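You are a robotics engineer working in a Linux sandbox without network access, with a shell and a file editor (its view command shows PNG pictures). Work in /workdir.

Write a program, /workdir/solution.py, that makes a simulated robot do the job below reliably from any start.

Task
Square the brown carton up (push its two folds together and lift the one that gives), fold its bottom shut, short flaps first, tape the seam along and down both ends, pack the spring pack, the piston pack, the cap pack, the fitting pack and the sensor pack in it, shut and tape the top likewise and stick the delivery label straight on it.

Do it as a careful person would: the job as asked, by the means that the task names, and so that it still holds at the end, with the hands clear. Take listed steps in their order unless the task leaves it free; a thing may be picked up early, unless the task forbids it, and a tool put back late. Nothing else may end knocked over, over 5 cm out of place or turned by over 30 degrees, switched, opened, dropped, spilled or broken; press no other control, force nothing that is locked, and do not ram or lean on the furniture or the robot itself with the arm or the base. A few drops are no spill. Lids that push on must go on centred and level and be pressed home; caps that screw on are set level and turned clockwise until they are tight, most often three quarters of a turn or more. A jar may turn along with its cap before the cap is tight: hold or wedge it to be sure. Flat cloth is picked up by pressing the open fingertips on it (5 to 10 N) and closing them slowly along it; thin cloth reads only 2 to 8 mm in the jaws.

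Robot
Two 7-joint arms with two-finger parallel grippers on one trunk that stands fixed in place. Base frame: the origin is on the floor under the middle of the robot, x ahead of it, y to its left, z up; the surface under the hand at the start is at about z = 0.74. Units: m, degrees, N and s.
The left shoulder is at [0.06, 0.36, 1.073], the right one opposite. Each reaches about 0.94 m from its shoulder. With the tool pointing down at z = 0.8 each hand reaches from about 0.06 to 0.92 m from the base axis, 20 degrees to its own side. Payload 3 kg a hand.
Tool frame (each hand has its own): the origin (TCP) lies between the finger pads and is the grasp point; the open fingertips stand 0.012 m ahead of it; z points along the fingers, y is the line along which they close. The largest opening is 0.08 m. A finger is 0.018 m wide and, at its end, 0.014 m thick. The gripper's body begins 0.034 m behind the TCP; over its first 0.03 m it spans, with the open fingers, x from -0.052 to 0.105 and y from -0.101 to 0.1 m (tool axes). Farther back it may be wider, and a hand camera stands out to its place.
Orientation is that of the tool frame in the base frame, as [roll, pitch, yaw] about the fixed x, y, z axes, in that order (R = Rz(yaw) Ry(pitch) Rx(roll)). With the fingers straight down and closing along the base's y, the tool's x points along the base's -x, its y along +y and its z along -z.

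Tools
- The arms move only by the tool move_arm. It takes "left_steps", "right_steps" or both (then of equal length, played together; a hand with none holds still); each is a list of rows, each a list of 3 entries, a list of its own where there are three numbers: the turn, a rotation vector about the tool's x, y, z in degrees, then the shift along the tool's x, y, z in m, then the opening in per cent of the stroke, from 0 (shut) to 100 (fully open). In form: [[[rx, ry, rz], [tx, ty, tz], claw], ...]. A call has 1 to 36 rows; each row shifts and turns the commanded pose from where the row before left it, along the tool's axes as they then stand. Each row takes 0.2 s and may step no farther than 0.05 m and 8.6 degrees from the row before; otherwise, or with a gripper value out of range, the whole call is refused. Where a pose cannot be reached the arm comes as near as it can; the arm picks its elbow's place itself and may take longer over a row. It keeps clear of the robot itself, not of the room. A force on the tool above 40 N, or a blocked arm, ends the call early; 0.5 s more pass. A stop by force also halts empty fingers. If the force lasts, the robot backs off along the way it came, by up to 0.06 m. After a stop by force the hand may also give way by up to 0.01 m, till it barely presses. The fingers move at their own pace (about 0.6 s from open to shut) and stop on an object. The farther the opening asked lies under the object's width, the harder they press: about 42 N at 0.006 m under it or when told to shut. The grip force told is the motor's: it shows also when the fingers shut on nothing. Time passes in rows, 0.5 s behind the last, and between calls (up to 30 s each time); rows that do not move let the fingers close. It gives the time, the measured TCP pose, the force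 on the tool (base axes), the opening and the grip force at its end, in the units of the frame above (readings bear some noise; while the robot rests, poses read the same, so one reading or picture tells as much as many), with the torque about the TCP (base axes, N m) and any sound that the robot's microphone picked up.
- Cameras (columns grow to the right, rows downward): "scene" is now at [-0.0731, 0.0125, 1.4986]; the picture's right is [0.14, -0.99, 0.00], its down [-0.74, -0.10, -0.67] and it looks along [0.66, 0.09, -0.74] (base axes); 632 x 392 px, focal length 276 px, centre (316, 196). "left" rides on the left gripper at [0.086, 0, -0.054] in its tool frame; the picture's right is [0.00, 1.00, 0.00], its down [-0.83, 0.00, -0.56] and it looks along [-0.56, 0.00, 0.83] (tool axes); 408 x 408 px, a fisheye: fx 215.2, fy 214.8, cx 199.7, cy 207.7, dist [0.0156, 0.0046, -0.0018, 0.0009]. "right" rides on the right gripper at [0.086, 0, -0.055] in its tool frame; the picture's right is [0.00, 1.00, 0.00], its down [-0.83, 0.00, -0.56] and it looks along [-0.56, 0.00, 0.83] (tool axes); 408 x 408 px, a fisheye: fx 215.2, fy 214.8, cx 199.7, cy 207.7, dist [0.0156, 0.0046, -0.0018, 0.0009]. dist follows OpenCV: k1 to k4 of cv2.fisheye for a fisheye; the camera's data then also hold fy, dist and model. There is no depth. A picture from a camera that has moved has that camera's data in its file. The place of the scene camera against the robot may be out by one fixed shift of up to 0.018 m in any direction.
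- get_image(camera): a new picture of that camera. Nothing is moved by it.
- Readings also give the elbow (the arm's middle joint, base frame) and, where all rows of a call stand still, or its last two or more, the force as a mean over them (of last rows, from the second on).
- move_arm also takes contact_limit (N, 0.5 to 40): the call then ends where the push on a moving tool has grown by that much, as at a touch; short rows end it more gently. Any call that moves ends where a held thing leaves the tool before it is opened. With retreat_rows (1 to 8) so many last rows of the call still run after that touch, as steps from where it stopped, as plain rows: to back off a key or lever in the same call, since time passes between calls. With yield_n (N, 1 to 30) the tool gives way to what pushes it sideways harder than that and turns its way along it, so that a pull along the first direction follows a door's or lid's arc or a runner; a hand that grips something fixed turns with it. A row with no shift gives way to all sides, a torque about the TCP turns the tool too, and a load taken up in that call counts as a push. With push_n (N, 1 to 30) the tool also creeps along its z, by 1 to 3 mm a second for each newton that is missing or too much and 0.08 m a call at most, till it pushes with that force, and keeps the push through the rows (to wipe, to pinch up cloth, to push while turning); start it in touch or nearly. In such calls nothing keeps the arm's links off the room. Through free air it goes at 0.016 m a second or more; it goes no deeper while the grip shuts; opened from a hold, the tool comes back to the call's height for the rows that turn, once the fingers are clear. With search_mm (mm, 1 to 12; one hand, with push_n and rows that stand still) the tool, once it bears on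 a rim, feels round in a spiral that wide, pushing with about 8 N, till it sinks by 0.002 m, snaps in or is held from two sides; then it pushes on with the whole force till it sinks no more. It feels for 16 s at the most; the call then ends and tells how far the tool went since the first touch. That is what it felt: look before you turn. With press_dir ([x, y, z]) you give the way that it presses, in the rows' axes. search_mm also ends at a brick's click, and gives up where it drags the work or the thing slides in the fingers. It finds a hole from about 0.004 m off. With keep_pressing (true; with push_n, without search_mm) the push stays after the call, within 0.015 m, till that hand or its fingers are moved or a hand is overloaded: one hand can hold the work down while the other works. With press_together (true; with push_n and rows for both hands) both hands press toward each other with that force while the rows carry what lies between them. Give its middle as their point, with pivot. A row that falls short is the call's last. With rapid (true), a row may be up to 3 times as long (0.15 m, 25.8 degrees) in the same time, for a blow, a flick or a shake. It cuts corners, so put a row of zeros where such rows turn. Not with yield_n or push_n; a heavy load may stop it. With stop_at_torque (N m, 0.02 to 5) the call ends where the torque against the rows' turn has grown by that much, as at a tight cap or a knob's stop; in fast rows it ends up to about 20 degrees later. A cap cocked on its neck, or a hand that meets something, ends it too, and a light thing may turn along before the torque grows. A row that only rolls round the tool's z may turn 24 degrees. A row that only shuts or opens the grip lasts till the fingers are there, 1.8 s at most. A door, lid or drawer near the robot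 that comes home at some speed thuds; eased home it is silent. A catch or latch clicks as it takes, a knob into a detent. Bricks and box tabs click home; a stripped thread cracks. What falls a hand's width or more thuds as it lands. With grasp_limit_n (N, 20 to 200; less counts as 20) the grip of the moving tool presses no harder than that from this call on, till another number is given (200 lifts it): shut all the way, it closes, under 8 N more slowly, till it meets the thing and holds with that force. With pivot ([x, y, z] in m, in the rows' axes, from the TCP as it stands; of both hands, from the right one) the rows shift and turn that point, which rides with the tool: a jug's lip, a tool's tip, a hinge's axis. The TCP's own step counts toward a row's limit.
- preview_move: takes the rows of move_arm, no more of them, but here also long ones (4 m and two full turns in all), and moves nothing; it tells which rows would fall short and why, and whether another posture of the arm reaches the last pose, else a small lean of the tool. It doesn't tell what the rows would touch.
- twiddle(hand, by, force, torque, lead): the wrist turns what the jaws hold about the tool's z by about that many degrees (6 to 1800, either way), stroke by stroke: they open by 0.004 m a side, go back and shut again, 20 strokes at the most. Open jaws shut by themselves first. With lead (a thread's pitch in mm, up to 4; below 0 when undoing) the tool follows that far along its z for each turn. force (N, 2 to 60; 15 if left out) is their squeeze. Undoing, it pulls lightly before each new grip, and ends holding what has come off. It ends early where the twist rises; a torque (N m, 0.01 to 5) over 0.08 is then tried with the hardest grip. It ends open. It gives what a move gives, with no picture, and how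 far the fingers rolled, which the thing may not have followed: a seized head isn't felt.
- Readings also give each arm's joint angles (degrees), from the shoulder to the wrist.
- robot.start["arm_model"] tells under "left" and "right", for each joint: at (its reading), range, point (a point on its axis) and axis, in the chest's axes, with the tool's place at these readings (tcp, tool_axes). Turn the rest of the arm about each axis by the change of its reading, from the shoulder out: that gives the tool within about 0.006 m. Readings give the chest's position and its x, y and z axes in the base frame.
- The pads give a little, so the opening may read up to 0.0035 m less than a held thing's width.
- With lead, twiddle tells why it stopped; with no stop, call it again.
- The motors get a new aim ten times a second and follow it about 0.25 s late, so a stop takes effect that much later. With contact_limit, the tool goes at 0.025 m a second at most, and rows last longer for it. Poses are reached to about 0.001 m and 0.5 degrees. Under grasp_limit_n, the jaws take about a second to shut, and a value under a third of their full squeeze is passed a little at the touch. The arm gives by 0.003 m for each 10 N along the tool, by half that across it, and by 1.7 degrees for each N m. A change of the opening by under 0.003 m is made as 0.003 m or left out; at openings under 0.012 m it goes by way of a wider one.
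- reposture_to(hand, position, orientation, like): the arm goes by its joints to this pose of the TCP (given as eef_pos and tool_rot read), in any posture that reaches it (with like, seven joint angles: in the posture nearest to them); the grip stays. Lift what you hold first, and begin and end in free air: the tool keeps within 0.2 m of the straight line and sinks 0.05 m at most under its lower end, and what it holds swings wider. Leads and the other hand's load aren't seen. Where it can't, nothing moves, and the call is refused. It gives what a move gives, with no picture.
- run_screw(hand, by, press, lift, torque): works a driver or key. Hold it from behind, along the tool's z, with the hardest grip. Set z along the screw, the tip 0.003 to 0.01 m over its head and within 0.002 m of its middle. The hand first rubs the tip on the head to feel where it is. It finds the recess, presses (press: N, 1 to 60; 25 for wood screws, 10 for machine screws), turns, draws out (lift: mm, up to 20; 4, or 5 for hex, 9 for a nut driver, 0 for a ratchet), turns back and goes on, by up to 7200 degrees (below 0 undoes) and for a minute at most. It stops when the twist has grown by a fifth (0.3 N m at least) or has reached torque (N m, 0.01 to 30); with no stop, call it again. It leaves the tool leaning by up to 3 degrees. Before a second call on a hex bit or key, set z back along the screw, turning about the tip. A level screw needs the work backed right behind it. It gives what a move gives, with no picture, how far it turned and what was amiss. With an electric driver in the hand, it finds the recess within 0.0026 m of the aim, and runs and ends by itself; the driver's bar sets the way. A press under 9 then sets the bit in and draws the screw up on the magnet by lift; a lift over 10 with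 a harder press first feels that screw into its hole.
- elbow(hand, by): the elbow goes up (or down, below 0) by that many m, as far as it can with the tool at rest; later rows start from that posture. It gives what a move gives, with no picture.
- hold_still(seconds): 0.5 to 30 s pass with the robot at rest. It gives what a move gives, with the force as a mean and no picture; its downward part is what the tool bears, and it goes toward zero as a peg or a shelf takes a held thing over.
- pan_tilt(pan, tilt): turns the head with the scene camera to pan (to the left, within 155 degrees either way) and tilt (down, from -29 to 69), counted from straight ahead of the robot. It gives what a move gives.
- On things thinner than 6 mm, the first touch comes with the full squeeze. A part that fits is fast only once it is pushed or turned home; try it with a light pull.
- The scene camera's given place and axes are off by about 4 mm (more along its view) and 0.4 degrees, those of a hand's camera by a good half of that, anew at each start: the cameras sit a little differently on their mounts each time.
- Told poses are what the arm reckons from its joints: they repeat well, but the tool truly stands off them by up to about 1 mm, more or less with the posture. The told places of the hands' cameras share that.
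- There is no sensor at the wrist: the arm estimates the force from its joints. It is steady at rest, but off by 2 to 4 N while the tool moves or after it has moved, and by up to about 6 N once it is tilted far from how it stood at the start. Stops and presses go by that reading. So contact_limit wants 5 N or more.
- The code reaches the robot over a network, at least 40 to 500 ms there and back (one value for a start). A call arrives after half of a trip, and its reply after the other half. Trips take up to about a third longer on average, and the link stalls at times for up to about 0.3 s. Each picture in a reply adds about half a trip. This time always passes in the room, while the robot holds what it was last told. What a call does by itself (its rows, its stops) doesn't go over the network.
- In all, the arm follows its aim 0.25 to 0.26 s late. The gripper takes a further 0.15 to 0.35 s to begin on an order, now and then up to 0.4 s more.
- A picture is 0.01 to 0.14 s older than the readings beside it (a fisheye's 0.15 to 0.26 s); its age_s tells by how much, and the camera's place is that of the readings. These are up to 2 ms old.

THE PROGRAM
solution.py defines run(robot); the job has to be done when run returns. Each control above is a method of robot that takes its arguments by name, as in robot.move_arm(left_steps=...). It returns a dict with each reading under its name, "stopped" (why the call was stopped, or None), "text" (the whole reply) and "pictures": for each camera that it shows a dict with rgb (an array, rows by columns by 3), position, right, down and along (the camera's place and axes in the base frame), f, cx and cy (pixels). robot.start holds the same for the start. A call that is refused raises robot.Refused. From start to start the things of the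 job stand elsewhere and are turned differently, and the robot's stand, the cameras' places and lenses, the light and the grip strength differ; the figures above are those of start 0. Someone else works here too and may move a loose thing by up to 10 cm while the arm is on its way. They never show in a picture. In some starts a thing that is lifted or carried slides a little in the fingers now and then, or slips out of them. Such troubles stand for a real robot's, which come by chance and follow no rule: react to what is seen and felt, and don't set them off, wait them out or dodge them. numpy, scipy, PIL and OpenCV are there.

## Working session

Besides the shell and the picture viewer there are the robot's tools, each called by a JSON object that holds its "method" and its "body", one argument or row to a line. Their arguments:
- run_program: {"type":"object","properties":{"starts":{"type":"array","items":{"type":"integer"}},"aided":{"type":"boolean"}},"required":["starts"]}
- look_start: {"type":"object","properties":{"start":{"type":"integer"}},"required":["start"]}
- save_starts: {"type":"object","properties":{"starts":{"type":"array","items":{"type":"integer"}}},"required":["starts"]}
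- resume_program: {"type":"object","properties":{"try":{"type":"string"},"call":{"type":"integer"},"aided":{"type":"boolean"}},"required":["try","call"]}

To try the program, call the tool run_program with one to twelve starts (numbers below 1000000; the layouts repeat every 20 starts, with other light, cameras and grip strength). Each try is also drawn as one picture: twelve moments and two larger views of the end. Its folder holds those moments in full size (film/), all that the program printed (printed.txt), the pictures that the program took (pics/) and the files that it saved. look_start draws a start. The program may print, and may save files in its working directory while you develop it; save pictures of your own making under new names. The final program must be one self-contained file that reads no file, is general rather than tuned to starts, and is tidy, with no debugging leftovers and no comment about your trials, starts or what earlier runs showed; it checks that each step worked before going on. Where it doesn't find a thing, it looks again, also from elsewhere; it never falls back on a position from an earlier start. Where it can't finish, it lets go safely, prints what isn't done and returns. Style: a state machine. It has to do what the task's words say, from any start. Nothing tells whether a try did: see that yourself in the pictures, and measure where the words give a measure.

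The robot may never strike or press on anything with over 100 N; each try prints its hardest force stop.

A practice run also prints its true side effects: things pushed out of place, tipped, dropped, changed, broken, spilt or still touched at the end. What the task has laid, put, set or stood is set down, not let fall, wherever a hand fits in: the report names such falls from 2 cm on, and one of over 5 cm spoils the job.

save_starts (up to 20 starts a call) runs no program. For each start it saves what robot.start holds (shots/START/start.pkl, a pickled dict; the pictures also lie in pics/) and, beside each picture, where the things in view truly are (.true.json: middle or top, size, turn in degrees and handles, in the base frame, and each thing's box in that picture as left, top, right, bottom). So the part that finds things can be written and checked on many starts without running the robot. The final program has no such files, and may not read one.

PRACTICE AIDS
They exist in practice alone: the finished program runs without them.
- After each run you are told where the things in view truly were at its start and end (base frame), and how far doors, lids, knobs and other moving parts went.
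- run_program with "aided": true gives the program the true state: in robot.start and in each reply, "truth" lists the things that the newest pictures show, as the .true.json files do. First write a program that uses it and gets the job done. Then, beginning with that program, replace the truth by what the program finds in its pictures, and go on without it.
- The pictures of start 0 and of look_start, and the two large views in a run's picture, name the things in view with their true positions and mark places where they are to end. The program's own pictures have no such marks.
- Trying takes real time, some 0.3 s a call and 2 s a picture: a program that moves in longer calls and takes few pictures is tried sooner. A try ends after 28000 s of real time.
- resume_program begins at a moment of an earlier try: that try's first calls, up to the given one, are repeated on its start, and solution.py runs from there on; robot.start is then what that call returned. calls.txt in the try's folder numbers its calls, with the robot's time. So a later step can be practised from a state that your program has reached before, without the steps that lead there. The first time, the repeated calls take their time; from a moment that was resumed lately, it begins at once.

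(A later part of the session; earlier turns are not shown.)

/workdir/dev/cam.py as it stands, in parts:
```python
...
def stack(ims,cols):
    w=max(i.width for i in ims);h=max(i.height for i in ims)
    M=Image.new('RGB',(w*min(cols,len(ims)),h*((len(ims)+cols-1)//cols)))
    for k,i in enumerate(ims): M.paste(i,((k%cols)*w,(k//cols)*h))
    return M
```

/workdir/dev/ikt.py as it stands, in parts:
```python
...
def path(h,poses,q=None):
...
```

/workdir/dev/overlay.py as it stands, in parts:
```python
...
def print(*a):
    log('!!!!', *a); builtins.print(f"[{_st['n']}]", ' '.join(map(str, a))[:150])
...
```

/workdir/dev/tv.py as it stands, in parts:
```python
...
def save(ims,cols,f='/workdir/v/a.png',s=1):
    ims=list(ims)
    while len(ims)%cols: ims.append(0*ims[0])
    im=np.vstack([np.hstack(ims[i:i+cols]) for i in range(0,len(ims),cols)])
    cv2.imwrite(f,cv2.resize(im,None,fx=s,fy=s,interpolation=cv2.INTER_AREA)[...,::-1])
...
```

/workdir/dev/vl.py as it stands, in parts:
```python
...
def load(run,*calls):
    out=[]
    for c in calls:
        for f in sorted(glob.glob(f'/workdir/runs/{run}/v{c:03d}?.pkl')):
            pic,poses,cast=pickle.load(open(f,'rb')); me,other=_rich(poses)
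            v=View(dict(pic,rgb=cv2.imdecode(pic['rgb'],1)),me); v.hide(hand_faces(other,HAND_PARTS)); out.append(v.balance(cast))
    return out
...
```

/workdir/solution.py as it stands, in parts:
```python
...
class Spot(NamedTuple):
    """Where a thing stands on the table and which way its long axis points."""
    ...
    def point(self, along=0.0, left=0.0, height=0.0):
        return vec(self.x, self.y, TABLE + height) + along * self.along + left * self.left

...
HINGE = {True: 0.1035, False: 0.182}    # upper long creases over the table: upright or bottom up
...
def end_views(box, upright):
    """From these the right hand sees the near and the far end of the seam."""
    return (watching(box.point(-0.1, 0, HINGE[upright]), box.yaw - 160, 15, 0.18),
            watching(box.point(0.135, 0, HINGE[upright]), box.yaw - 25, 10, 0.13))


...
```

View /tmp/m093.png

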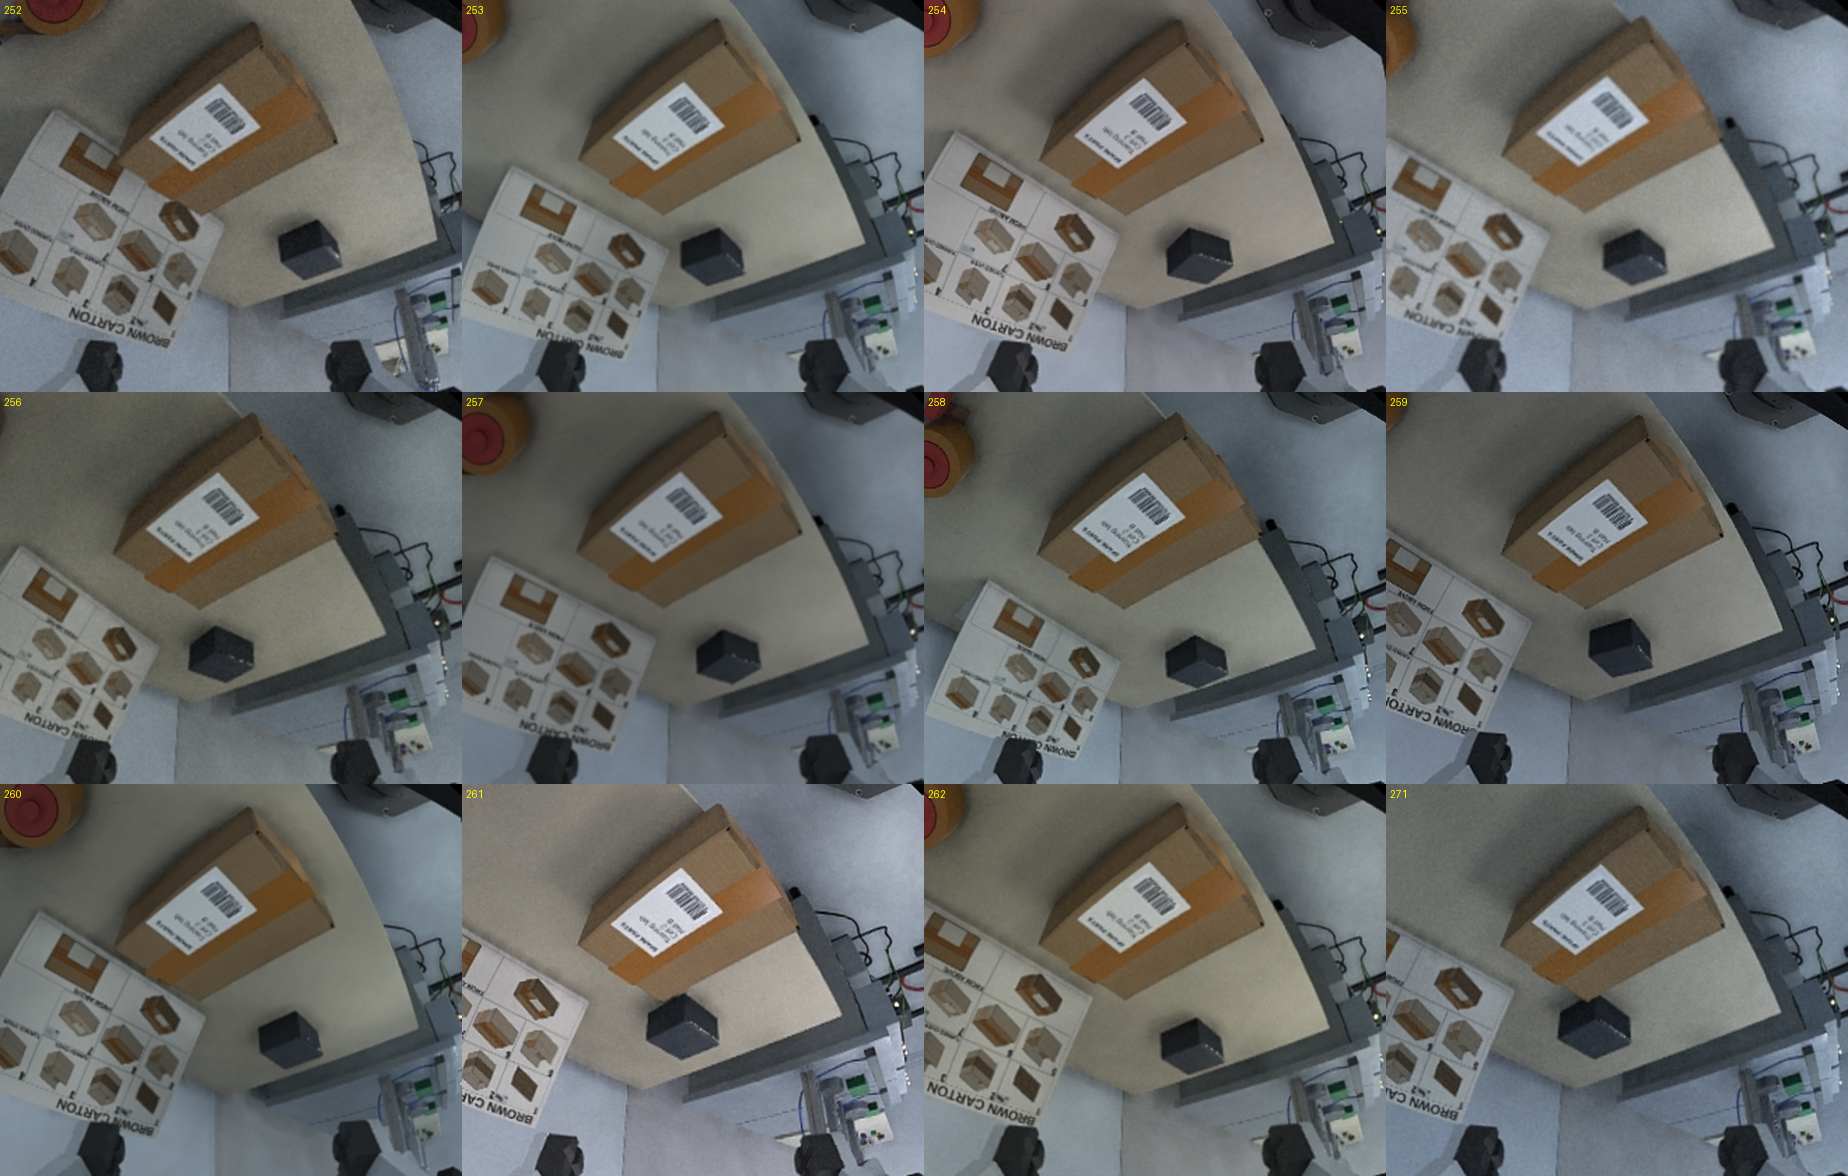

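View /workdir/runs/093_start259/film.png

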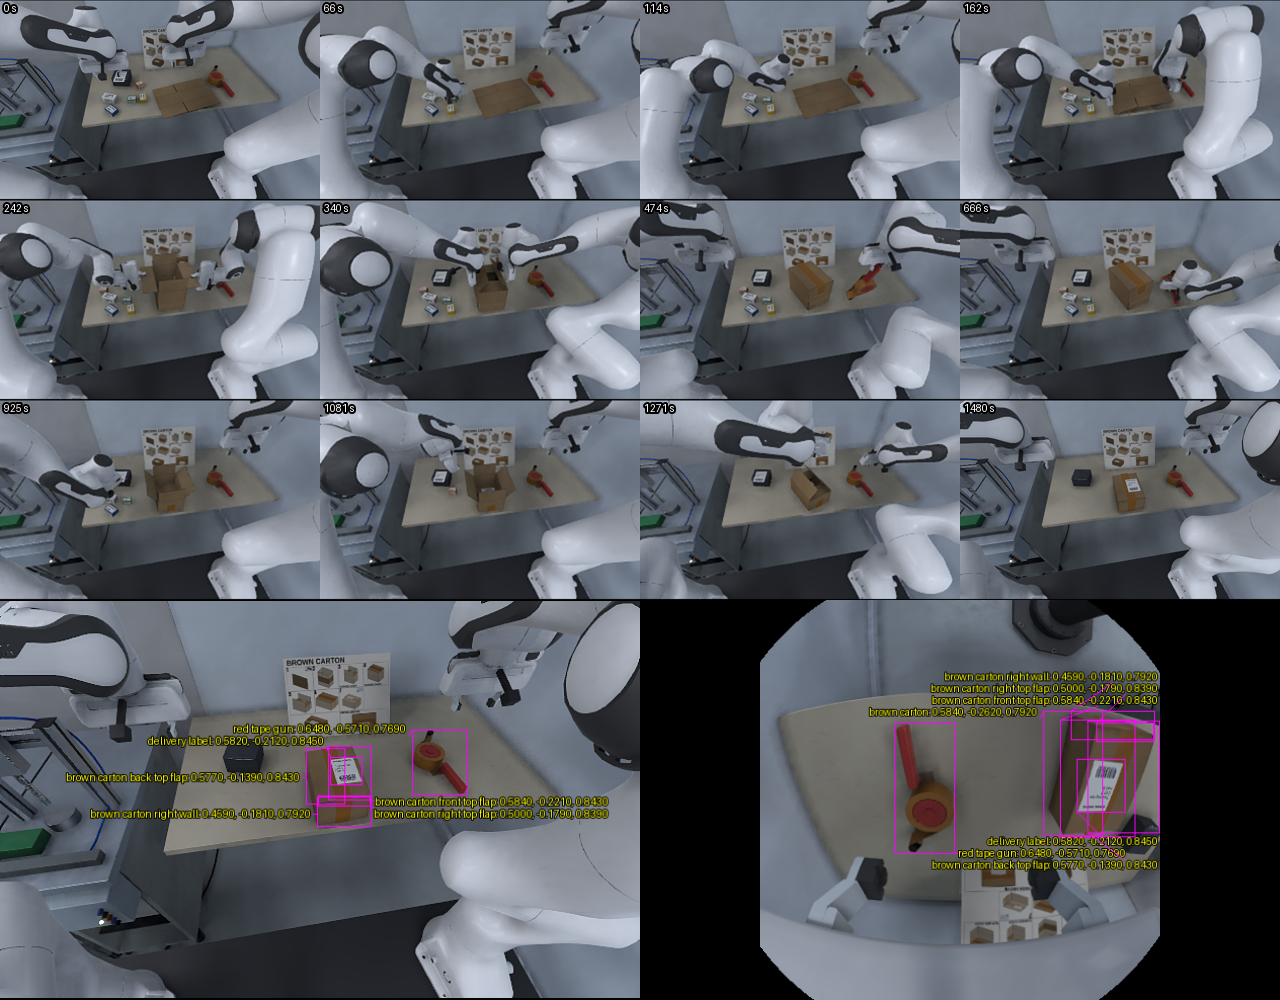

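View /workdir/runs/093_start261/film.png

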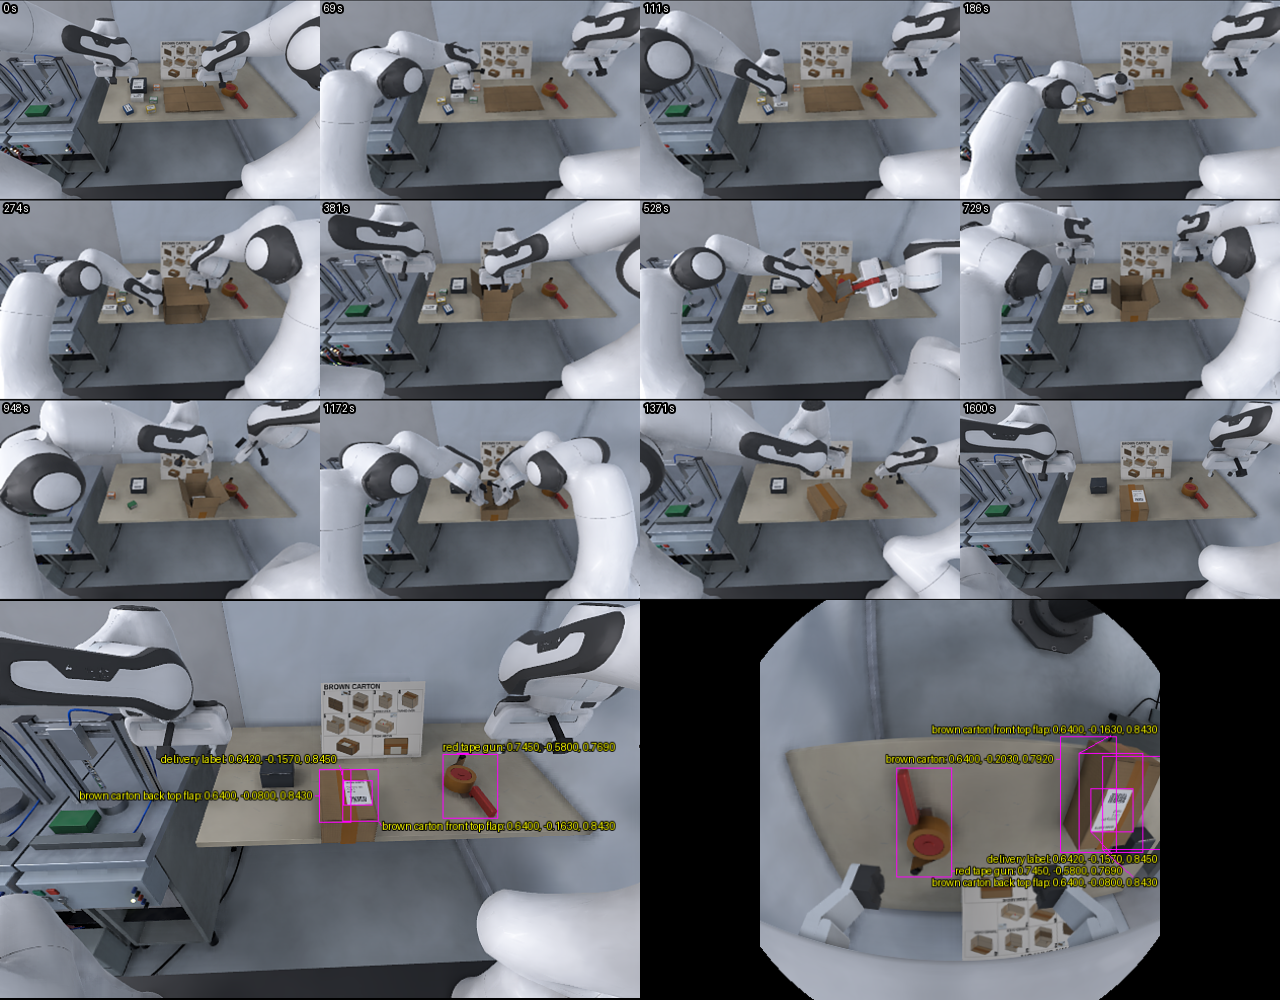

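View /workdir/runs/093_start262/film.png

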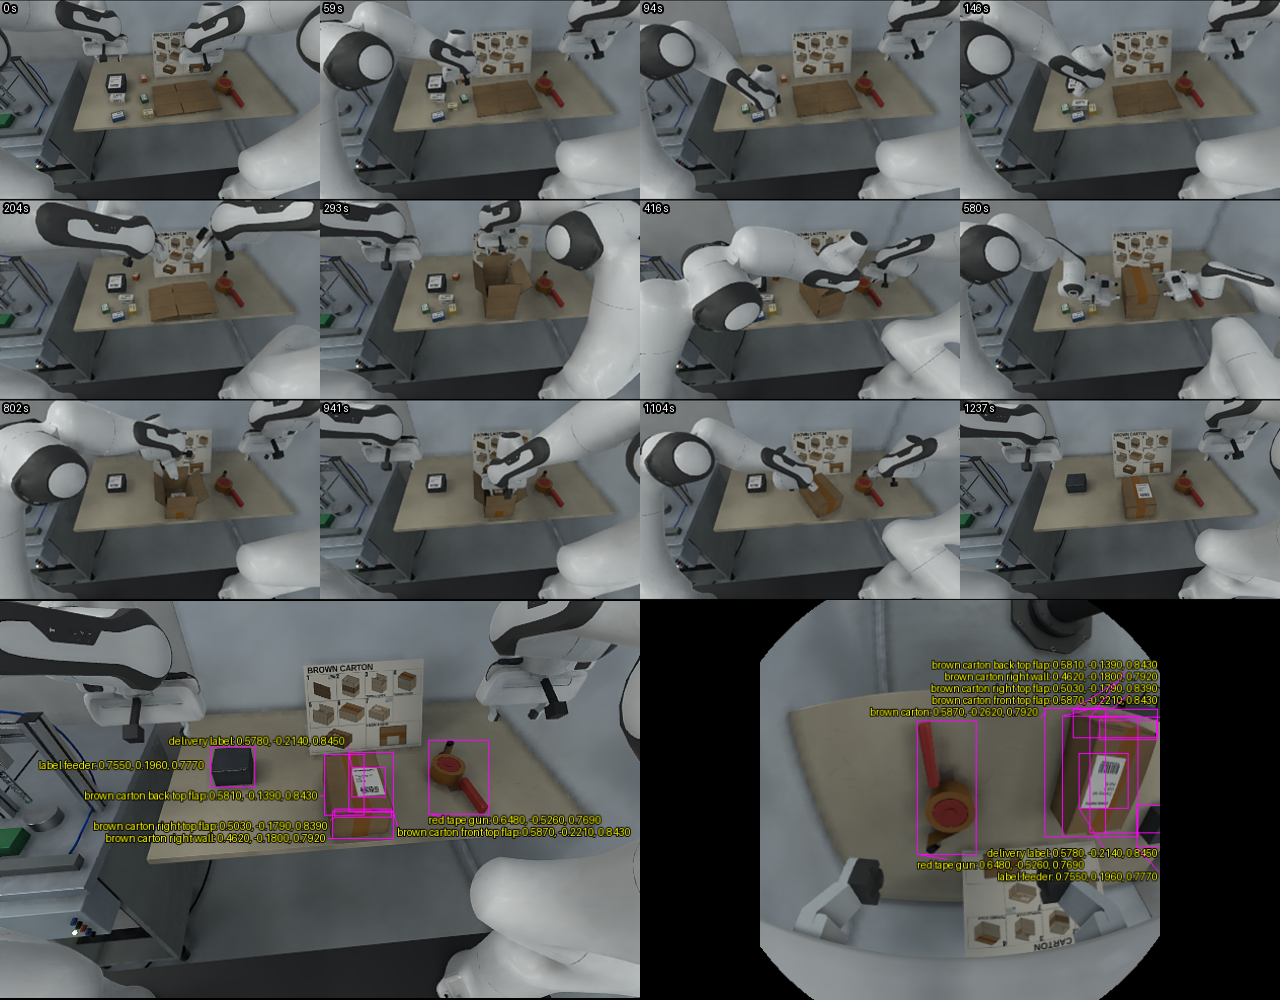

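```bash
cd /workdir; for s in 252 258 259 261 262; do echo == $s; cat runs/093_start$s/printed.txt | cut -c1-200; done
```

```text
== 252
Trouble in state clear: the jaws did not close on what they were to hold
The job is done.
== 258
Trouble in state pack: stopped in row 4 (left hand): the held thing left the tool; the commanded pose is now the measured one
Trouble in state pack: the fingers met something on their way to the piston pack
The job is done.
== 259
Trouble in state tape: stopped in row 10 (right hand): the held thing left the tool; the commanded pose is now the measured one
Trouble in state tape: stopped in row 12 (right hand): the held thing left the tool; the commanded pose is now the measured one
Trouble in state restore_gun: stopped in row 12 (right hand): the force on the tool passed its limit at 40 N (the readings are from after the stop); the commanded pose is now the measured one
Trouble in state pack: stopped in row 1 (left hand): the held thing left the tool; the commanded pose is now the measured one
Trouble in state pack: stopped in row 10 (left hand): the held thing left the tool; the commanded pose is now the measured one
The job is done.
== 261
Trouble in state pack: stopped in row 4 (left hand): the held thing left the tool; the commanded pose is now the measured one
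Trouble in state pack: stopped in row 12 (left hand): the held thing left the tool; the commanded pose is now the measured one
Trouble in state pack: stopped in row 5 (left hand): the held thing left the tool; the commanded pose is now the measured one
Trouble in state tape: stopped in row 7 (right hand): the held thing left the tool; the commanded pose is now the measured one
The job is done.
== 262
Trouble in state tape: stopped in row 5 (right hand): the held thing left the tool; the commanded pose is now the measured one
Trouble in state pack: stopped in row 20 (left hand): the held thing left the tool; the commanded pose is now the measured one
The job is done.
```

```bash
cd /workdir; python3 - <<'E'
import glob
from PIL import Image, ImageDraw
ds=sorted(glob.glob('runs/093_start*'))
M=Image.new('RGB',(630*3,330*4))
for k,d in enumerate(ds):
    f=sorted(glob.glob(d+'/film/*.png'))[-1]
    i=Image.open(f).convert('RGB')
    s=i.width/632
    i=i.crop((int(140*s),int(70*s),int(560*s),int(290*s))).resize((630,330),Image.LANCZOS)
    ImageDraw.Draw(i).text((4,4),d[-3:],fill=(255,255,0))
    M.paste(i,((k%3)*630,(k//3)*330))
M.save('/tmp/e093.png')
E
grep -nE "open\(|pickle|np\.(save|load)|imwrite|imread|truth|DEBUG|debug|TODO|start [0-9]|trial|earlier run|^import|^from|print\(" solution.py; python3 -m pyflakes solution.py 2>&1 | head; sed -n 1,40p solution.py
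```

```text
6:import collections
7:import copy
8:import functools
9:import itertools
10:import math
11:from typing import NamedTuple
13:import cv2
14:import numpy as np
15:from scipy.spatial.transform import Rotation
616:            trials = np.tile(change, (len(steps) ** len(group), 1))
617:            trials[:, group] = list(itertools.product(steps, repeat=len(group)))
618:            score = along_rows(smooth, offsets, trials @ motion.T) @ weight
619:            change = trials[np.argmax(score - 0.002 * weight.sum() * (trials ** 2).sum(1))]
1743:                print(f"Trouble in state {state.__name__}: {trouble}")
1747:        print("Not done: " + ", ".join(STEPS[self.done:]) if STEPS[self.done:] else "The job is done.")
1793:                print(f"Trouble in letting go: {trouble}")
2416:            print(f"There is no room in the box for the {pack.name}.")
python3.13: No module named pyflakes
"""Erects a carton, tapes its bottom, packs it, tapes its top and labels it.

The job is a state machine (class Job). Each state looks with the hand cameras,
acts, checks the result and names the next state. Units: m, degrees, N.
"""
import collections
import copy
import functools
import itertools
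import math
from typing import NamedTuple

import cv2
import numpy as np
from scipy.spatial.transform import Rotation

# ---------------------------------------------------------------- geometry

X, Y, Z = np.eye(3)
HANDS = ("left", "right")
SIDE = {"left": 1, "right": -1}


def vec(*numbers):
    return np.array(numbers, float)


def unit(v):
    return v / np.linalg.norm(v)


def sin(degrees):
    return math.sin(math.radians(degrees))


def cos(degrees):
    return math.cos(math.radians(degrees))


def wrap(degrees, period=360):
```

View /tmp/e093.png

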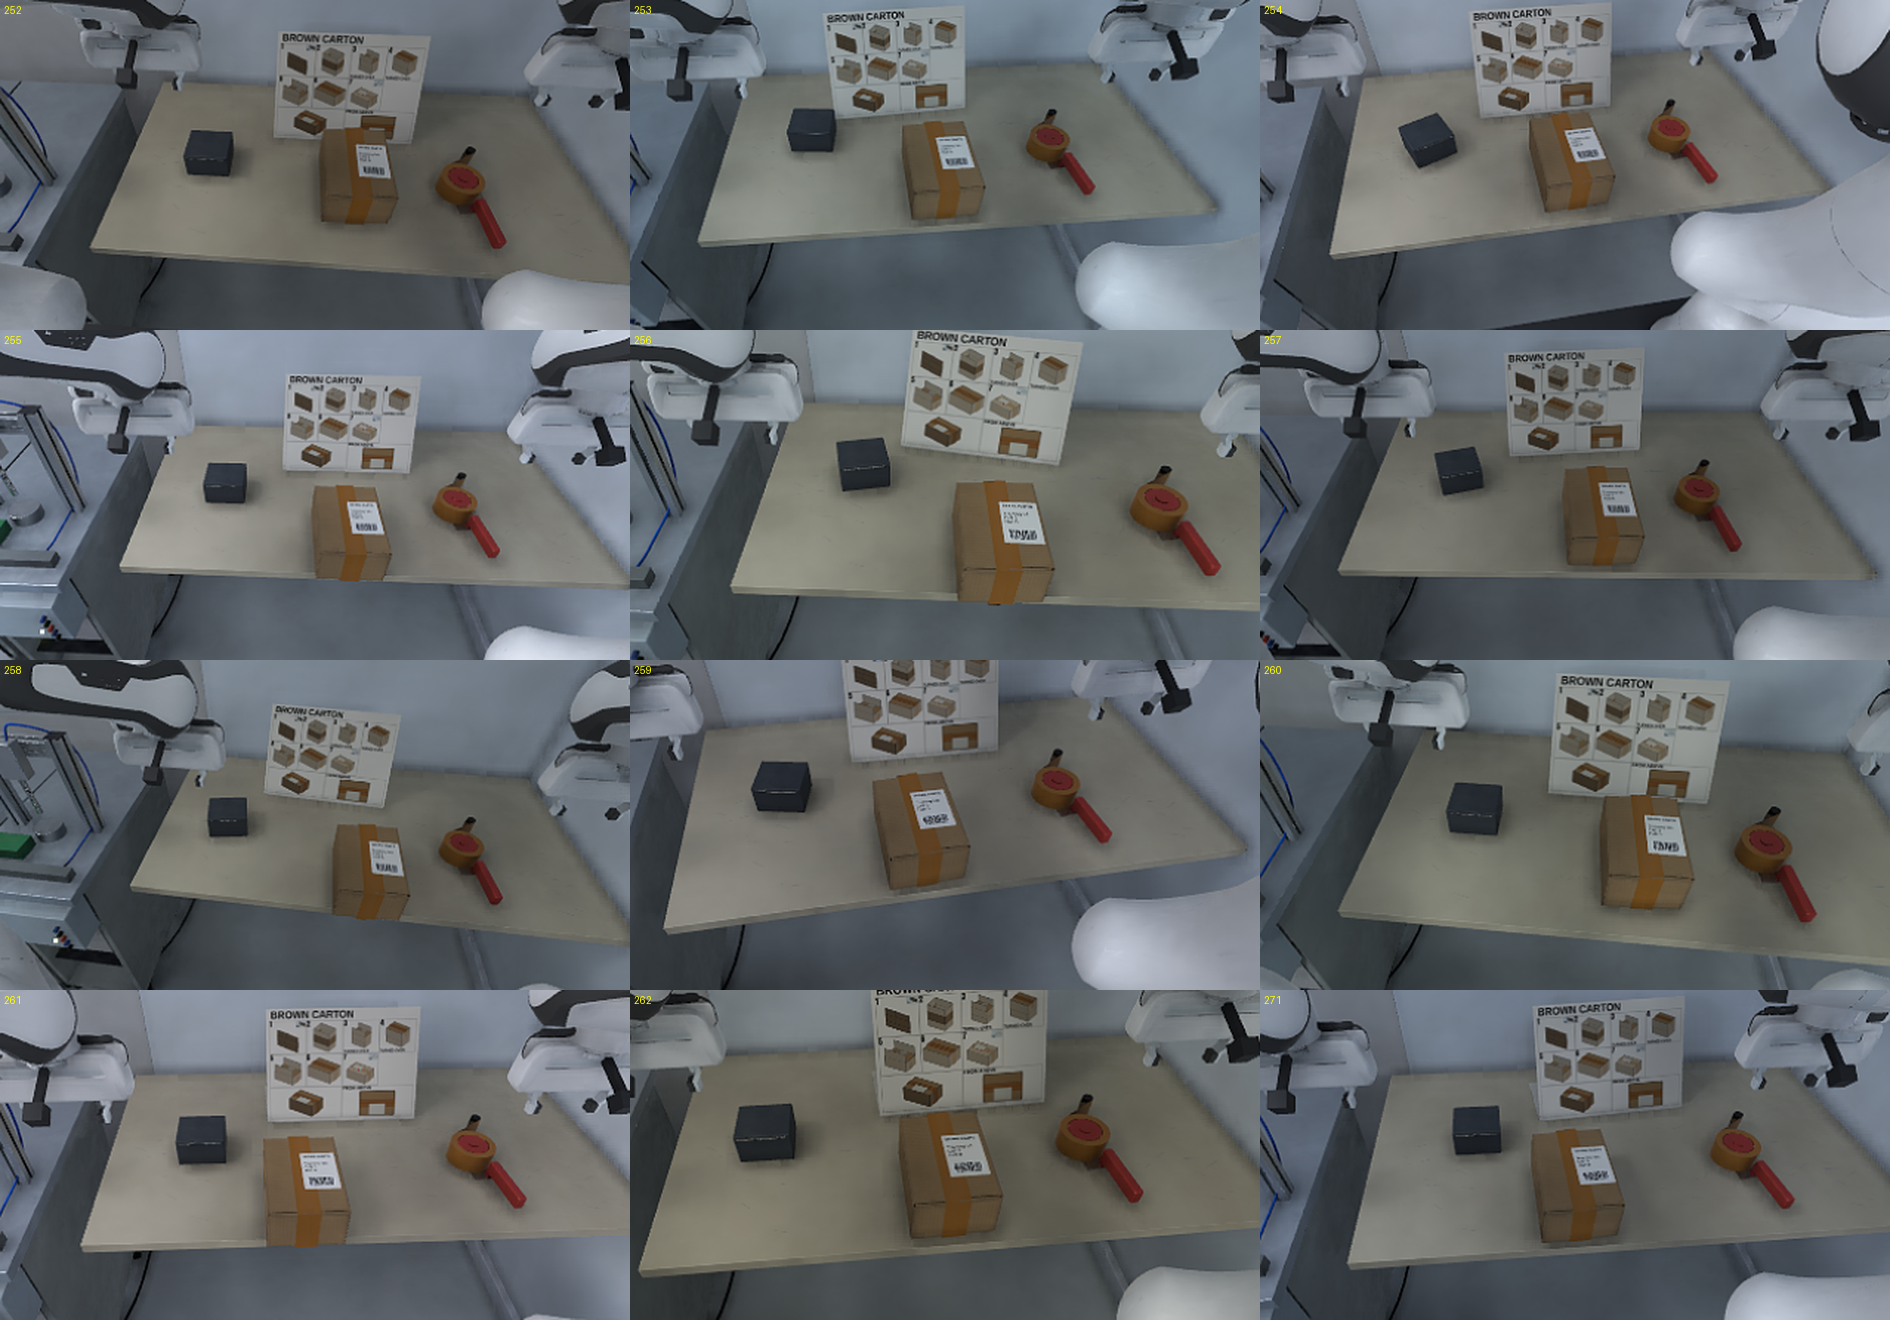

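```bash
cd /workdir; cat dev/ends.py | head -60; grep -n "def check_seam" -A48 solution.py; grep -n "def tape_ends\|def tail\|def taped\|def seam_" solution.py
```

```text
"""ends.py RUN... : rectified near wall, seam, far wall for every tape check of the runs -> /tmp/m.jpg"""
exec(open('/workdir/dev/vl.py').read())
import re,os
rows=[]
for run in sys.argv[1:]:
    run=os.path.basename(glob.glob(f'/workdir/runs/{run}*')[0]); L=open(f'/workdir/runs/{run}/log.txt').read().split('\n'); box=None; pics=[]
    for l in L:
        m=re.match(r'\s+SEE carton \((\d+),(-?\d+)\)y(-?[\d.]+)',l)
        if m: box=Spot(int(m[1])/1e3,int(m[2])/1e3,float(m[3]))
        if 'get_image' in l and 'look:' in l: pics.append(int(l.split()[0]))
        if 'SEE tape' in l:
            vs=load(run,*pics[-2:]); up=vs[0].eye[2]<1.06; top=HINGE[up]+CARD; end=LENGTH/2+CARD
            def patch(v,f,h,w):
                a,b=np.meshgrid(np.arange(h)/1500,np.arange(w)/1500,indexing='ij'); p=v.project(f(a[...,None],b[...,None])).astype(np.float32)
                im=cv2.remap(v.picture['rgb'],p,None,cv2.INTER_CUBIC).astype(float); im=np.clip(im*120/np.median(im[...,0]),0,255).astype(np.uint8); return im
            near=patch(vs[0],lambda a,b:box.point(-end,.05,top+.005)-a*Z-b*box.left,165,150)
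            far=patch(vs[1],lambda a,b:box.point(end,-.05,top+.005)-a*Z+b*box.left,165,150)
            seam=patch(vs[0],lambda a,b:box.point(-.13,.055,top)-a*box.left+b*box.along,165,390)
            for im in (near,far):
                for k in range(0,101,10): im[int((k+5)*1.5),:6+6*(k%50==0)]=255
            im=np.hstack([near,seam,far]); cv2.putText(im,f'{run} {pics[-1]} '+l.split('tape')[1],(155,14),0,.45,(255,255,255)); rows.append(im)
if len(rows)%2: rows.append(0*rows[0])
cv2.imwrite('/tmp/m.jpg',np.vstack([np.hstack(rows[i:i+2]) for i in range(0,len(rows),2)])[...,::-1])
2345:    def check_seam(self):
2346-        """Looks whether the tape holds the flaps shut and runs down both ends."""
2347-        self.see_box()
2348-        box, upright, views = self.box.spot, self.box.upright, []
2349-        if min(self.box.left, self.box.right) < 70:
2350-            return self.tape
2351-        self.go("left", aside_pose(1))
2352-        for pose in end_views(box, upright):
2353-            self.go("right", within_reach("right", pose))
2354-            views += self.arms.look("right")
2355-        self.go("right", park_pose(box, -1))
2356-        if min(tape_cover(views, box, upright)) < (0.92 if self.entries["strips"] < 3 else 0.7):
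2357-            return self.tape
2358-        self.finished(6 if upright else 3)
2359-        return self.label if upright else self.turn_over
2360-
2361-    def turn_over(self):
2362-        """Tips the box onto its far end and on onto its taped bottom, held between both hands."""
2363-        if self.entries["turn_over"] > 1:
2364-            self.see_box()
2365-        self.slide_box(self.scene.work)
2366-        box, goal = self.box.spot, self.scene.work
2367-        self.roll_box(box, goal, -180, (-0.045, 0.165), (0.05, 0.1685), 0.247)
2368-        self.roll_box(goal, goal, -90, (-0.022, 0.1685), (0.045, 0.092), 0.205)
2369-        self.arms.lead_both(lambda side: [squeeze_pose(goal.point(0.045, 0, 0.1), goal, side, 0, 0.03)])
2370-        self.box = Standing(goal, True)
2371-        return self.splay
2372-
2373-    def roll_box(self, now, goal, roll, grip, landing, height):
2374-        """A quarter turn; the grip and its landing are given as (along, height)."""
2375-        arms = self.arms
2376-
2377-        def hold(side, spot, place, angle, gap=-0.009):
2378-            return squeeze_pose(spot.point(place[0], 0, place[1]), spot, side, angle, gap)
2379-        if roll == -180:
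2380-            self.go_both(lambda side: hold(side, now, grip, roll, 0.03))
2381-        arms.lead_both(lambda side: [hold(side, now, grip, roll, 0.012)], step=0.02)
2382-        arms.lead_both(lambda side: [hold(side, now, grip, roll)] * 3, step=0.007)
2383-        if (arms.force("left") - arms.force("right")) @ now.left < 16:
2384-            raise Trouble("the hands do not feel the box between them")
2385-        self.carrying = HANDS
2386-        angles = sweep(0, 90, 6)
2387-        places = [(grip[0] + (landing[0] - grip[0]) * angle / 90, height) for angle in angles]
2388-        arms.lead_both(lambda side: [hold(side, now, (grip[0], height), roll)]
2389-                       + [hold(side, goal, place, roll + angle) for place, angle in zip(places, angles)]
2390-                       + [hold(side, goal, (landing[0], landing[1] + 0.012), roll + 90)], step=0.02)
2391-        arms.lead_both(lambda side: [hold(side, goal, landing, roll + 90, gap) for gap in (-0.009, 0.012)], step=0.004)
2392-        self.carrying = ()
2393-
962:def seam_hold(box, upright, rise):
```

```bash
cd /workdir; cat dev/vl.py; grep -n "def end_views" -A16 solution.py; grep -n "def tape_cover" -A34 solution.py; grep -n "get_image" runs/093_start252/calls.txt | tail -30 | cut -c1-160; cat runs/093_start252/pics/$(ls runs/093_start252/pics | grep json | tail -1)
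```

```text
import sys,glob,pickle,time
for f in ('00_base','10_vision','20_poses','30_arms','40_scene','50_job'): exec(compile(open(f'/workdir/src/{f}.py').read(),f,'exec'))
np.set_printoptions(linewidth=250,suppress=True,precision=3)
def _rich(o):
    if isinstance(o, tuple) and len(o) == 3 and isinstance(o[0], str) and o[0] == '@': return globals()[o[1]](*[_rich(x) for x in o[2]])
    if isinstance(o, (tuple, list)): return type(o)(_rich(x) for x in o)
    if type(o) is dict: return {k: _rich(v) for k, v in o.items()}
    return o
def load(run,*calls):
    out=[]
    for c in calls:
        for f in sorted(glob.glob(f'/workdir/runs/{run}/v{c:03d}?.pkl')):
            pic,poses,cast=pickle.load(open(f,'rb')); me,other=_rich(poses)
            v=View(dict(pic,rgb=cv2.imdecode(pic['rgb'],1)),me); v.hide(hand_faces(other,HAND_PARTS)); out.append(v.balance(cast))
    return out
def snap(run,c): return _rich(pickle.load(open(f'/workdir/runs/{run}/snap{c:03d}.pkl','rb')))
def draw(path,views,faces,k=1.5):
    ims=[]
    for view in views:
        im=cv2.resize(np.clip(view.picture['rgb']*1.25*(0.6+0.4*view.free[...,None]),0,255).astype(np.uint8),None,fx=k,fy=k,interpolation=cv2.INTER_CUBIC)
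        for f in faces:
            for o in view.project(np.concatenate([f[:,:,None],edge_points(f,6)],2)).reshape(len(f),-1,2):
                cv2.polylines(im,[np.round((o*k+(k-1)/2)*16).astype(np.int32)],True,(0,255,255),1,cv2.LINE_AA,4)
        ims.append(im[:int(374*k)])
    cv2.imwrite(path,np.hstack(ims)[...,::-1])
def sp(s): return 'None' if s is None else '(%.0f,%.0f)y%.1f'%(s.x*1000,s.y*1000,s.yaw)
860:def end_views(box, upright):
861-    """From these the right hand sees the near and the far end of the seam."""
862-    return (watching(box.point(-0.1, 0, HINGE[upright]), box.yaw - 160, 15, 0.18),
863-            watching(box.point(0.135, 0, HINGE[upright]), box.yaw - 25, 10, 0.13))
864-
865-
866-def aside_pose(side):
867-    return Pose(vec(0.5, 0.38 * side - 0.12, 1.1), DOWN, OPEN)
868-
869-
870-def flat_press(flat, rise):
871-    return Pose(flat.point(0, 0, FLAT[2] + rise), aim(-Z, -flat.along), OPEN).backed(TIP)
872-
873-
874-def wall_spot(flat):
875-    return flat.shifted(flat.left * WIDTH / 2)
876-
749:def tape_cover(views, box, upright):
750-    """How much of the far end, the seam and the near end the views show to be taped."""
751-    top, end = HINGE[upright] + CARD, LENGTH / 2 + CARD
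752-    stretches = (((end, top - 0.04), (end, top - 0.02), box.along), ((0.102, top), (-0.11, top), Z),
753-                 ((-end, top - 0.012), (-end, top - 0.04), -box.along))
754-    shares = []
755-    for first, last, normal in stretches:
756-        points = np.array([[box.point(along, left, height) for left in (-0.008, 0, 0.008)]
757-                           for along, height in np.linspace(first, last, 20)])
758-        taped = [sample(view.tape() * view.free, view.project(points)) > 0.4
759-                 for view in views if (view.eye - points.mean((0, 1))) @ normal > 0]
760-        shares.append(np.mean(np.any(taped, 0)))
761-    return shares
762-
763-
764-def find_carton(views, faces, guess, shapes, spread):
765-    """Fits the carton's spot and some angles, of which the first set is the likeliest.
766-
767-    Returns the spot, the angles and the fit's quality.
768-    """
769-    card = layers(views, View.card)
770-
771-    def model(x, y, yaw, *angles):
772-        return faces(Spot(x, y, yaw), *angles)
773-
774-    def centred(x, y, yaw, angles):
775-        middle = model(0, 0, yaw, *angles).mean((0, 1))
776-        return x - middle[0], y - middle[1], yaw, *angles
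777-    reach = vec(0.024, 0.024, 8, *spread)
778-    best = search(card, model, [(*guess, *shapes[0])], reach)
779-    if best[1] < 0.85:
780-        seeds = [centred(x, y, guess.yaw + turned, angles) for x, y in peaks(plan_view(card, 0.06), 0.2, 1)
781-                 for turned in range(-80, 90, 20) for angles in shapes]
782-        best = max(best, search(card, model, seeds + [(*guess, *angles) for angles in shapes], 1.6 * reach),
783-                   key=lambda f: f[1])
280:280 600.9 s get_image
292:292 625.5 s get_image
296:296 632.1 s get_image
308:308 654.8 s get_image
312:312 660.4 s get_image
324:324 680.3 s get_image
328:328 688.7 s get_image
340:340 711.1 s get_image
343:343 717.0 s get_image
344:344 717.1 s get_image
353:353 737.2 s get_image
354:354 737.4 s get_image
363:363 759.4 s get_image
364:364 759.6 s get_image
379:379 800.0 s get_image
380:380 800.1 s get_image
387:387 826.1 s get_image
388:388 826.2 s get_image
391:391 831.0 s get_image
428:428 926.5 s get_image
429:429 926.7 s get_image
433:433 933.2 s get_image
436:436 938.9 s get_image
444:444 966.6 s get_image
445:445 966.8 s get_image
448:448 970.9 s get_image
458:458 999.4 s get_image
472:472 1036.5 s get_image
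473:473 1036.6 s get_image
475:475 1037.9 s get_image
{"position": [0.4269, -0.3621, 1.153], "right": [-0.7646, 0.6445, -0.0037], "down": [0.3266, 0.3924, 0.8599], "along": [0.5557, 0.6563, -0.5105], "f": 215.2, "cx": 199.7, "cy": 207.7, "fy": 214.8, "dist": [0.0156, 0.0046, -0.0018, 0.0009], "model": "fisheye", "age_s": 0.195}
```

```bash
cd /workdir; python3 - <<'E'
import glob,json
for f in sorted(glob.glob('runs/093_start252/pics/*_right.json')):
    j=json.load(open(f)); print(f[-14:],j['position'],j['along'])
E
grep -n "^HINGE\|^CARD\|^LENGTH\|^TABLE\|LENGTH, " solution.py | head; grep -n "def watching" -A10 solution.py
```

```text
000_right.json [0.4466, -0.1454, 1.0381] [0.5628, 0.0009, -0.8266]
004_right.json [0.4845, -0.2802, 1.1546] [0.5632, 0.0007, -0.8263]
009_right.json [0.6346, -0.4507, 1.1048] [0.5631, 0.0003, -0.8264]
087_right.json [0.3749, -0.273, 1.1527] [0.5453, 0.6632, -0.5126]
098_right.json [0.4242, -0.251, 1.1536] [0.4557, 0.7281, -0.512]
111_right.json [0.4182, -0.2522, 1.1533] [0.48, 0.7127, -0.5116]
124_right.json [0.4201, -0.2788, 1.1543] [0.4752, 0.7135, -0.5148]
135_right.json [0.4279, -0.3614, 1.1535] [0.5536, 0.6562, -0.5126]
151_right.json [0.4295, -0.3613, 1.152] [0.5504, 0.6627, -0.5078]
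163_right.json [0.4292, -0.3636, 1.1516] [0.549, 0.6616, -0.5107]
174_right.json [0.4422, -0.3764, 1.1532] [0.5207, 0.6796, -0.5168]
196_right.json [0.4375, -0.3713, 1.1541] [0.5236, 0.6848, -0.5068]
205_right.json [0.4923, -0.4291, 1.1536] [0.2104, 0.8316, -0.514]
209_right.json [0.4149, -0.5067, 0.9651] [0.776, 0.0631, -0.6276]
252_right.json [0.4917, -0.4298, 1.1551] [0.2099, 0.8328, -0.5124]
256_right.json [0.3676, -0.3549, 1.1262] [0.5012, 0.564, -0.6564]
259_right.json [0.7858, -0.129, 1.0892] [-0.6962, -0.0425, -0.7166]
269_right.json [0.4282, -0.3609, 1.1519] [0.5571, 0.6571, -0.5078]
285_right.json [0.4285, -0.3614, 1.1536] [0.549, 0.6612, -0.5113]
298_right.json [0.4292, -0.3607, 1.1534] [0.5504, 0.6577, -0.5144]
388_right.json [0.4238, -0.3597, 1.1534] [0.5694, 0.6433, -0.5118]
398_right.json [0.432, -0.3623, 1.1526] [0.57, 0.645, -0.5091]
409_right.json [0.4376, -0.3588, 1.1531] [0.5681, 0.6434, -0.5132]
426_right.json [0.4336, -0.3615, 1.1537] [0.5682, 0.6458, -0.51]
435_right.json [0.493, -0.4308, 1.153] [0.2049, 0.8354, -0.5102]
438_right.json [0.4157, -0.5059, 0.9646] [0.7754, 0.0682, -0.6279]
478_right.json [0.4922, -0.4285, 1.156] [0.2127, 0.8299, -0.5157]
482_right.json [0.3674, -0.3474, 1.0476] [0.5144, 0.5567, -0.6523]
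485_right.json [0.7919, -0.134, 1.0111] [-0.6939, -0.025, -0.7196]
494_right.json [0.4293, -0.3611, 1.154] [0.5511, 0.6576, -0.5138]
509_right.json [0.6966, -0.3415, 1.1452] [-0.4217, 0.6316, -0.6506]
525_right.json [0.4269, -0.3621, 1.153] [0.5557, 0.6563, -0.5105]
527_right.json [0.4269, -0.3621, 1.153] [0.5557, 0.6563, -0.5105]
168:TABLE = 0.74
169:CARD = 0.0035
170:LENGTH, WIDTH, WALL, FLAP = 0.24, 0.16, 0.101, 0.08
172:HINGE = {True: 0.1035, False: 0.182}    # upper long creases over the table: upright or bottom up
211:CARD_COLOUR, RED, WHITE = (0.335, 0.02), (0.75, -0.48), (-0.14, -0.02)
744:    inside = (abs(box.local(ground(0))[..., :2]) < vec(LENGTH, WIDTH) / 2).all(-1)
746:    return pack if pack and (abs(box.local(pack.spot.point())[:2]) < vec(LENGTH, WIDTH) / 2).all() else None
851:def watching(target, azimuth, lean=30, distance=0.3):
852-    """An open hand that points at a target from a compass direction, its camera on the low side."""
853-    return Pose(target, aim(leaning(-heading(azimuth), lean), heading(azimuth)), OPEN).backed(distance)
854-
855-
856-def park_pose(box, side):
857-    return watching(box.point(0, 0, 0.11), box.yaw + side * 130, 25, 0.32)
858-
859-
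860-def end_views(box, upright):
861-    """From these the right hand sees the near and the far end of the seam."""
```

```bash
cd /workdir; cat > /tmp/far.py <<'E'
import glob,json,sys
sys.path.insert(0,'/workdir')
import numpy as np, cv2
import solution as S
from scipy.optimize import least_squares
def proj(j,P):
    d=P-np.array(j['position']); c=np.stack([d@np.array(j[k]) for k in('right','down','along')],-1)
    r=np.hypot(c[...,0],c[...,1]); t=np.arctan2(r,c[...,2]); k=j['dist']
    td=t*(1+k[0]*t**2+k[1]*t**4+k[2]*t**6+k[3]*t**8)/np.maximum(r,1e-9)
    return np.stack([j['cx']+j['f']*td*c[...,0],j['cy']+j['fy']*td*c[...,1]],-1).astype(np.float32)
def cam(box,up):
    p=S.end_views(box,up)[1]; R=np.array(p[1]); return np.array(p[0])+R@[.086,0,-.055], R@[-.56,0,.83]
tiles=[]
for d in sorted(glob.glob('runs/093_start*')):
    for f in sorted(glob.glob(d+'/pics/*_right.json')):
        j=json.load(open(f))
        if j['along'][0]<-.62 and abs(j['along'][2]+.718)<.02:
            up=j['position'][2]<1.05
            def res(v):
                e,a=cam(S.Spot(*v),up); return np.r_[(e-j['position'])[:2]*10,(a/np.linalg.norm(a)-j['along'])[:2]]
            box=S.Spot(*least_squares(res,[.6,-.15,20]).x)
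            top=S.HINGE[up]+S.CARD; end=S.LENGTH/2+S.CARD
            a,b=np.meshgrid(np.arange(220)/2000,np.arange(220)/2000,indexing='ij')
            P=box.point(end,-.055,top+.01)-a[...,None]*S.Z+b[...,None]*box.left
            im=cv2.remap(cv2.imread(f[:-4]+'png'),proj(j,P),None,cv2.INTER_CUBIC).astype(float)
            im=np.clip(im*130/np.median(im[...,2]),0,255).astype(np.uint8)
            for k in range(0,100,10): im[int((k+10)*2),:8+10*(k%50==0)]=255
            cv2.putText(im,d[-3:]+(' top' if up else ' bottom'),(60,212),0,.5,(255,255,255)); tiles.append(im)
while len(tiles)%8: tiles.append(0*tiles[0])
cv2.imwrite('/tmp/far.png',np.vstack([np.hstack(tiles[i:i+8]) for i in range(0,len(tiles),8)]))
E
PYTHONDONTWRITEBYTECODE=1 python3 /tmp/far.py
```

```text
(no output)
```

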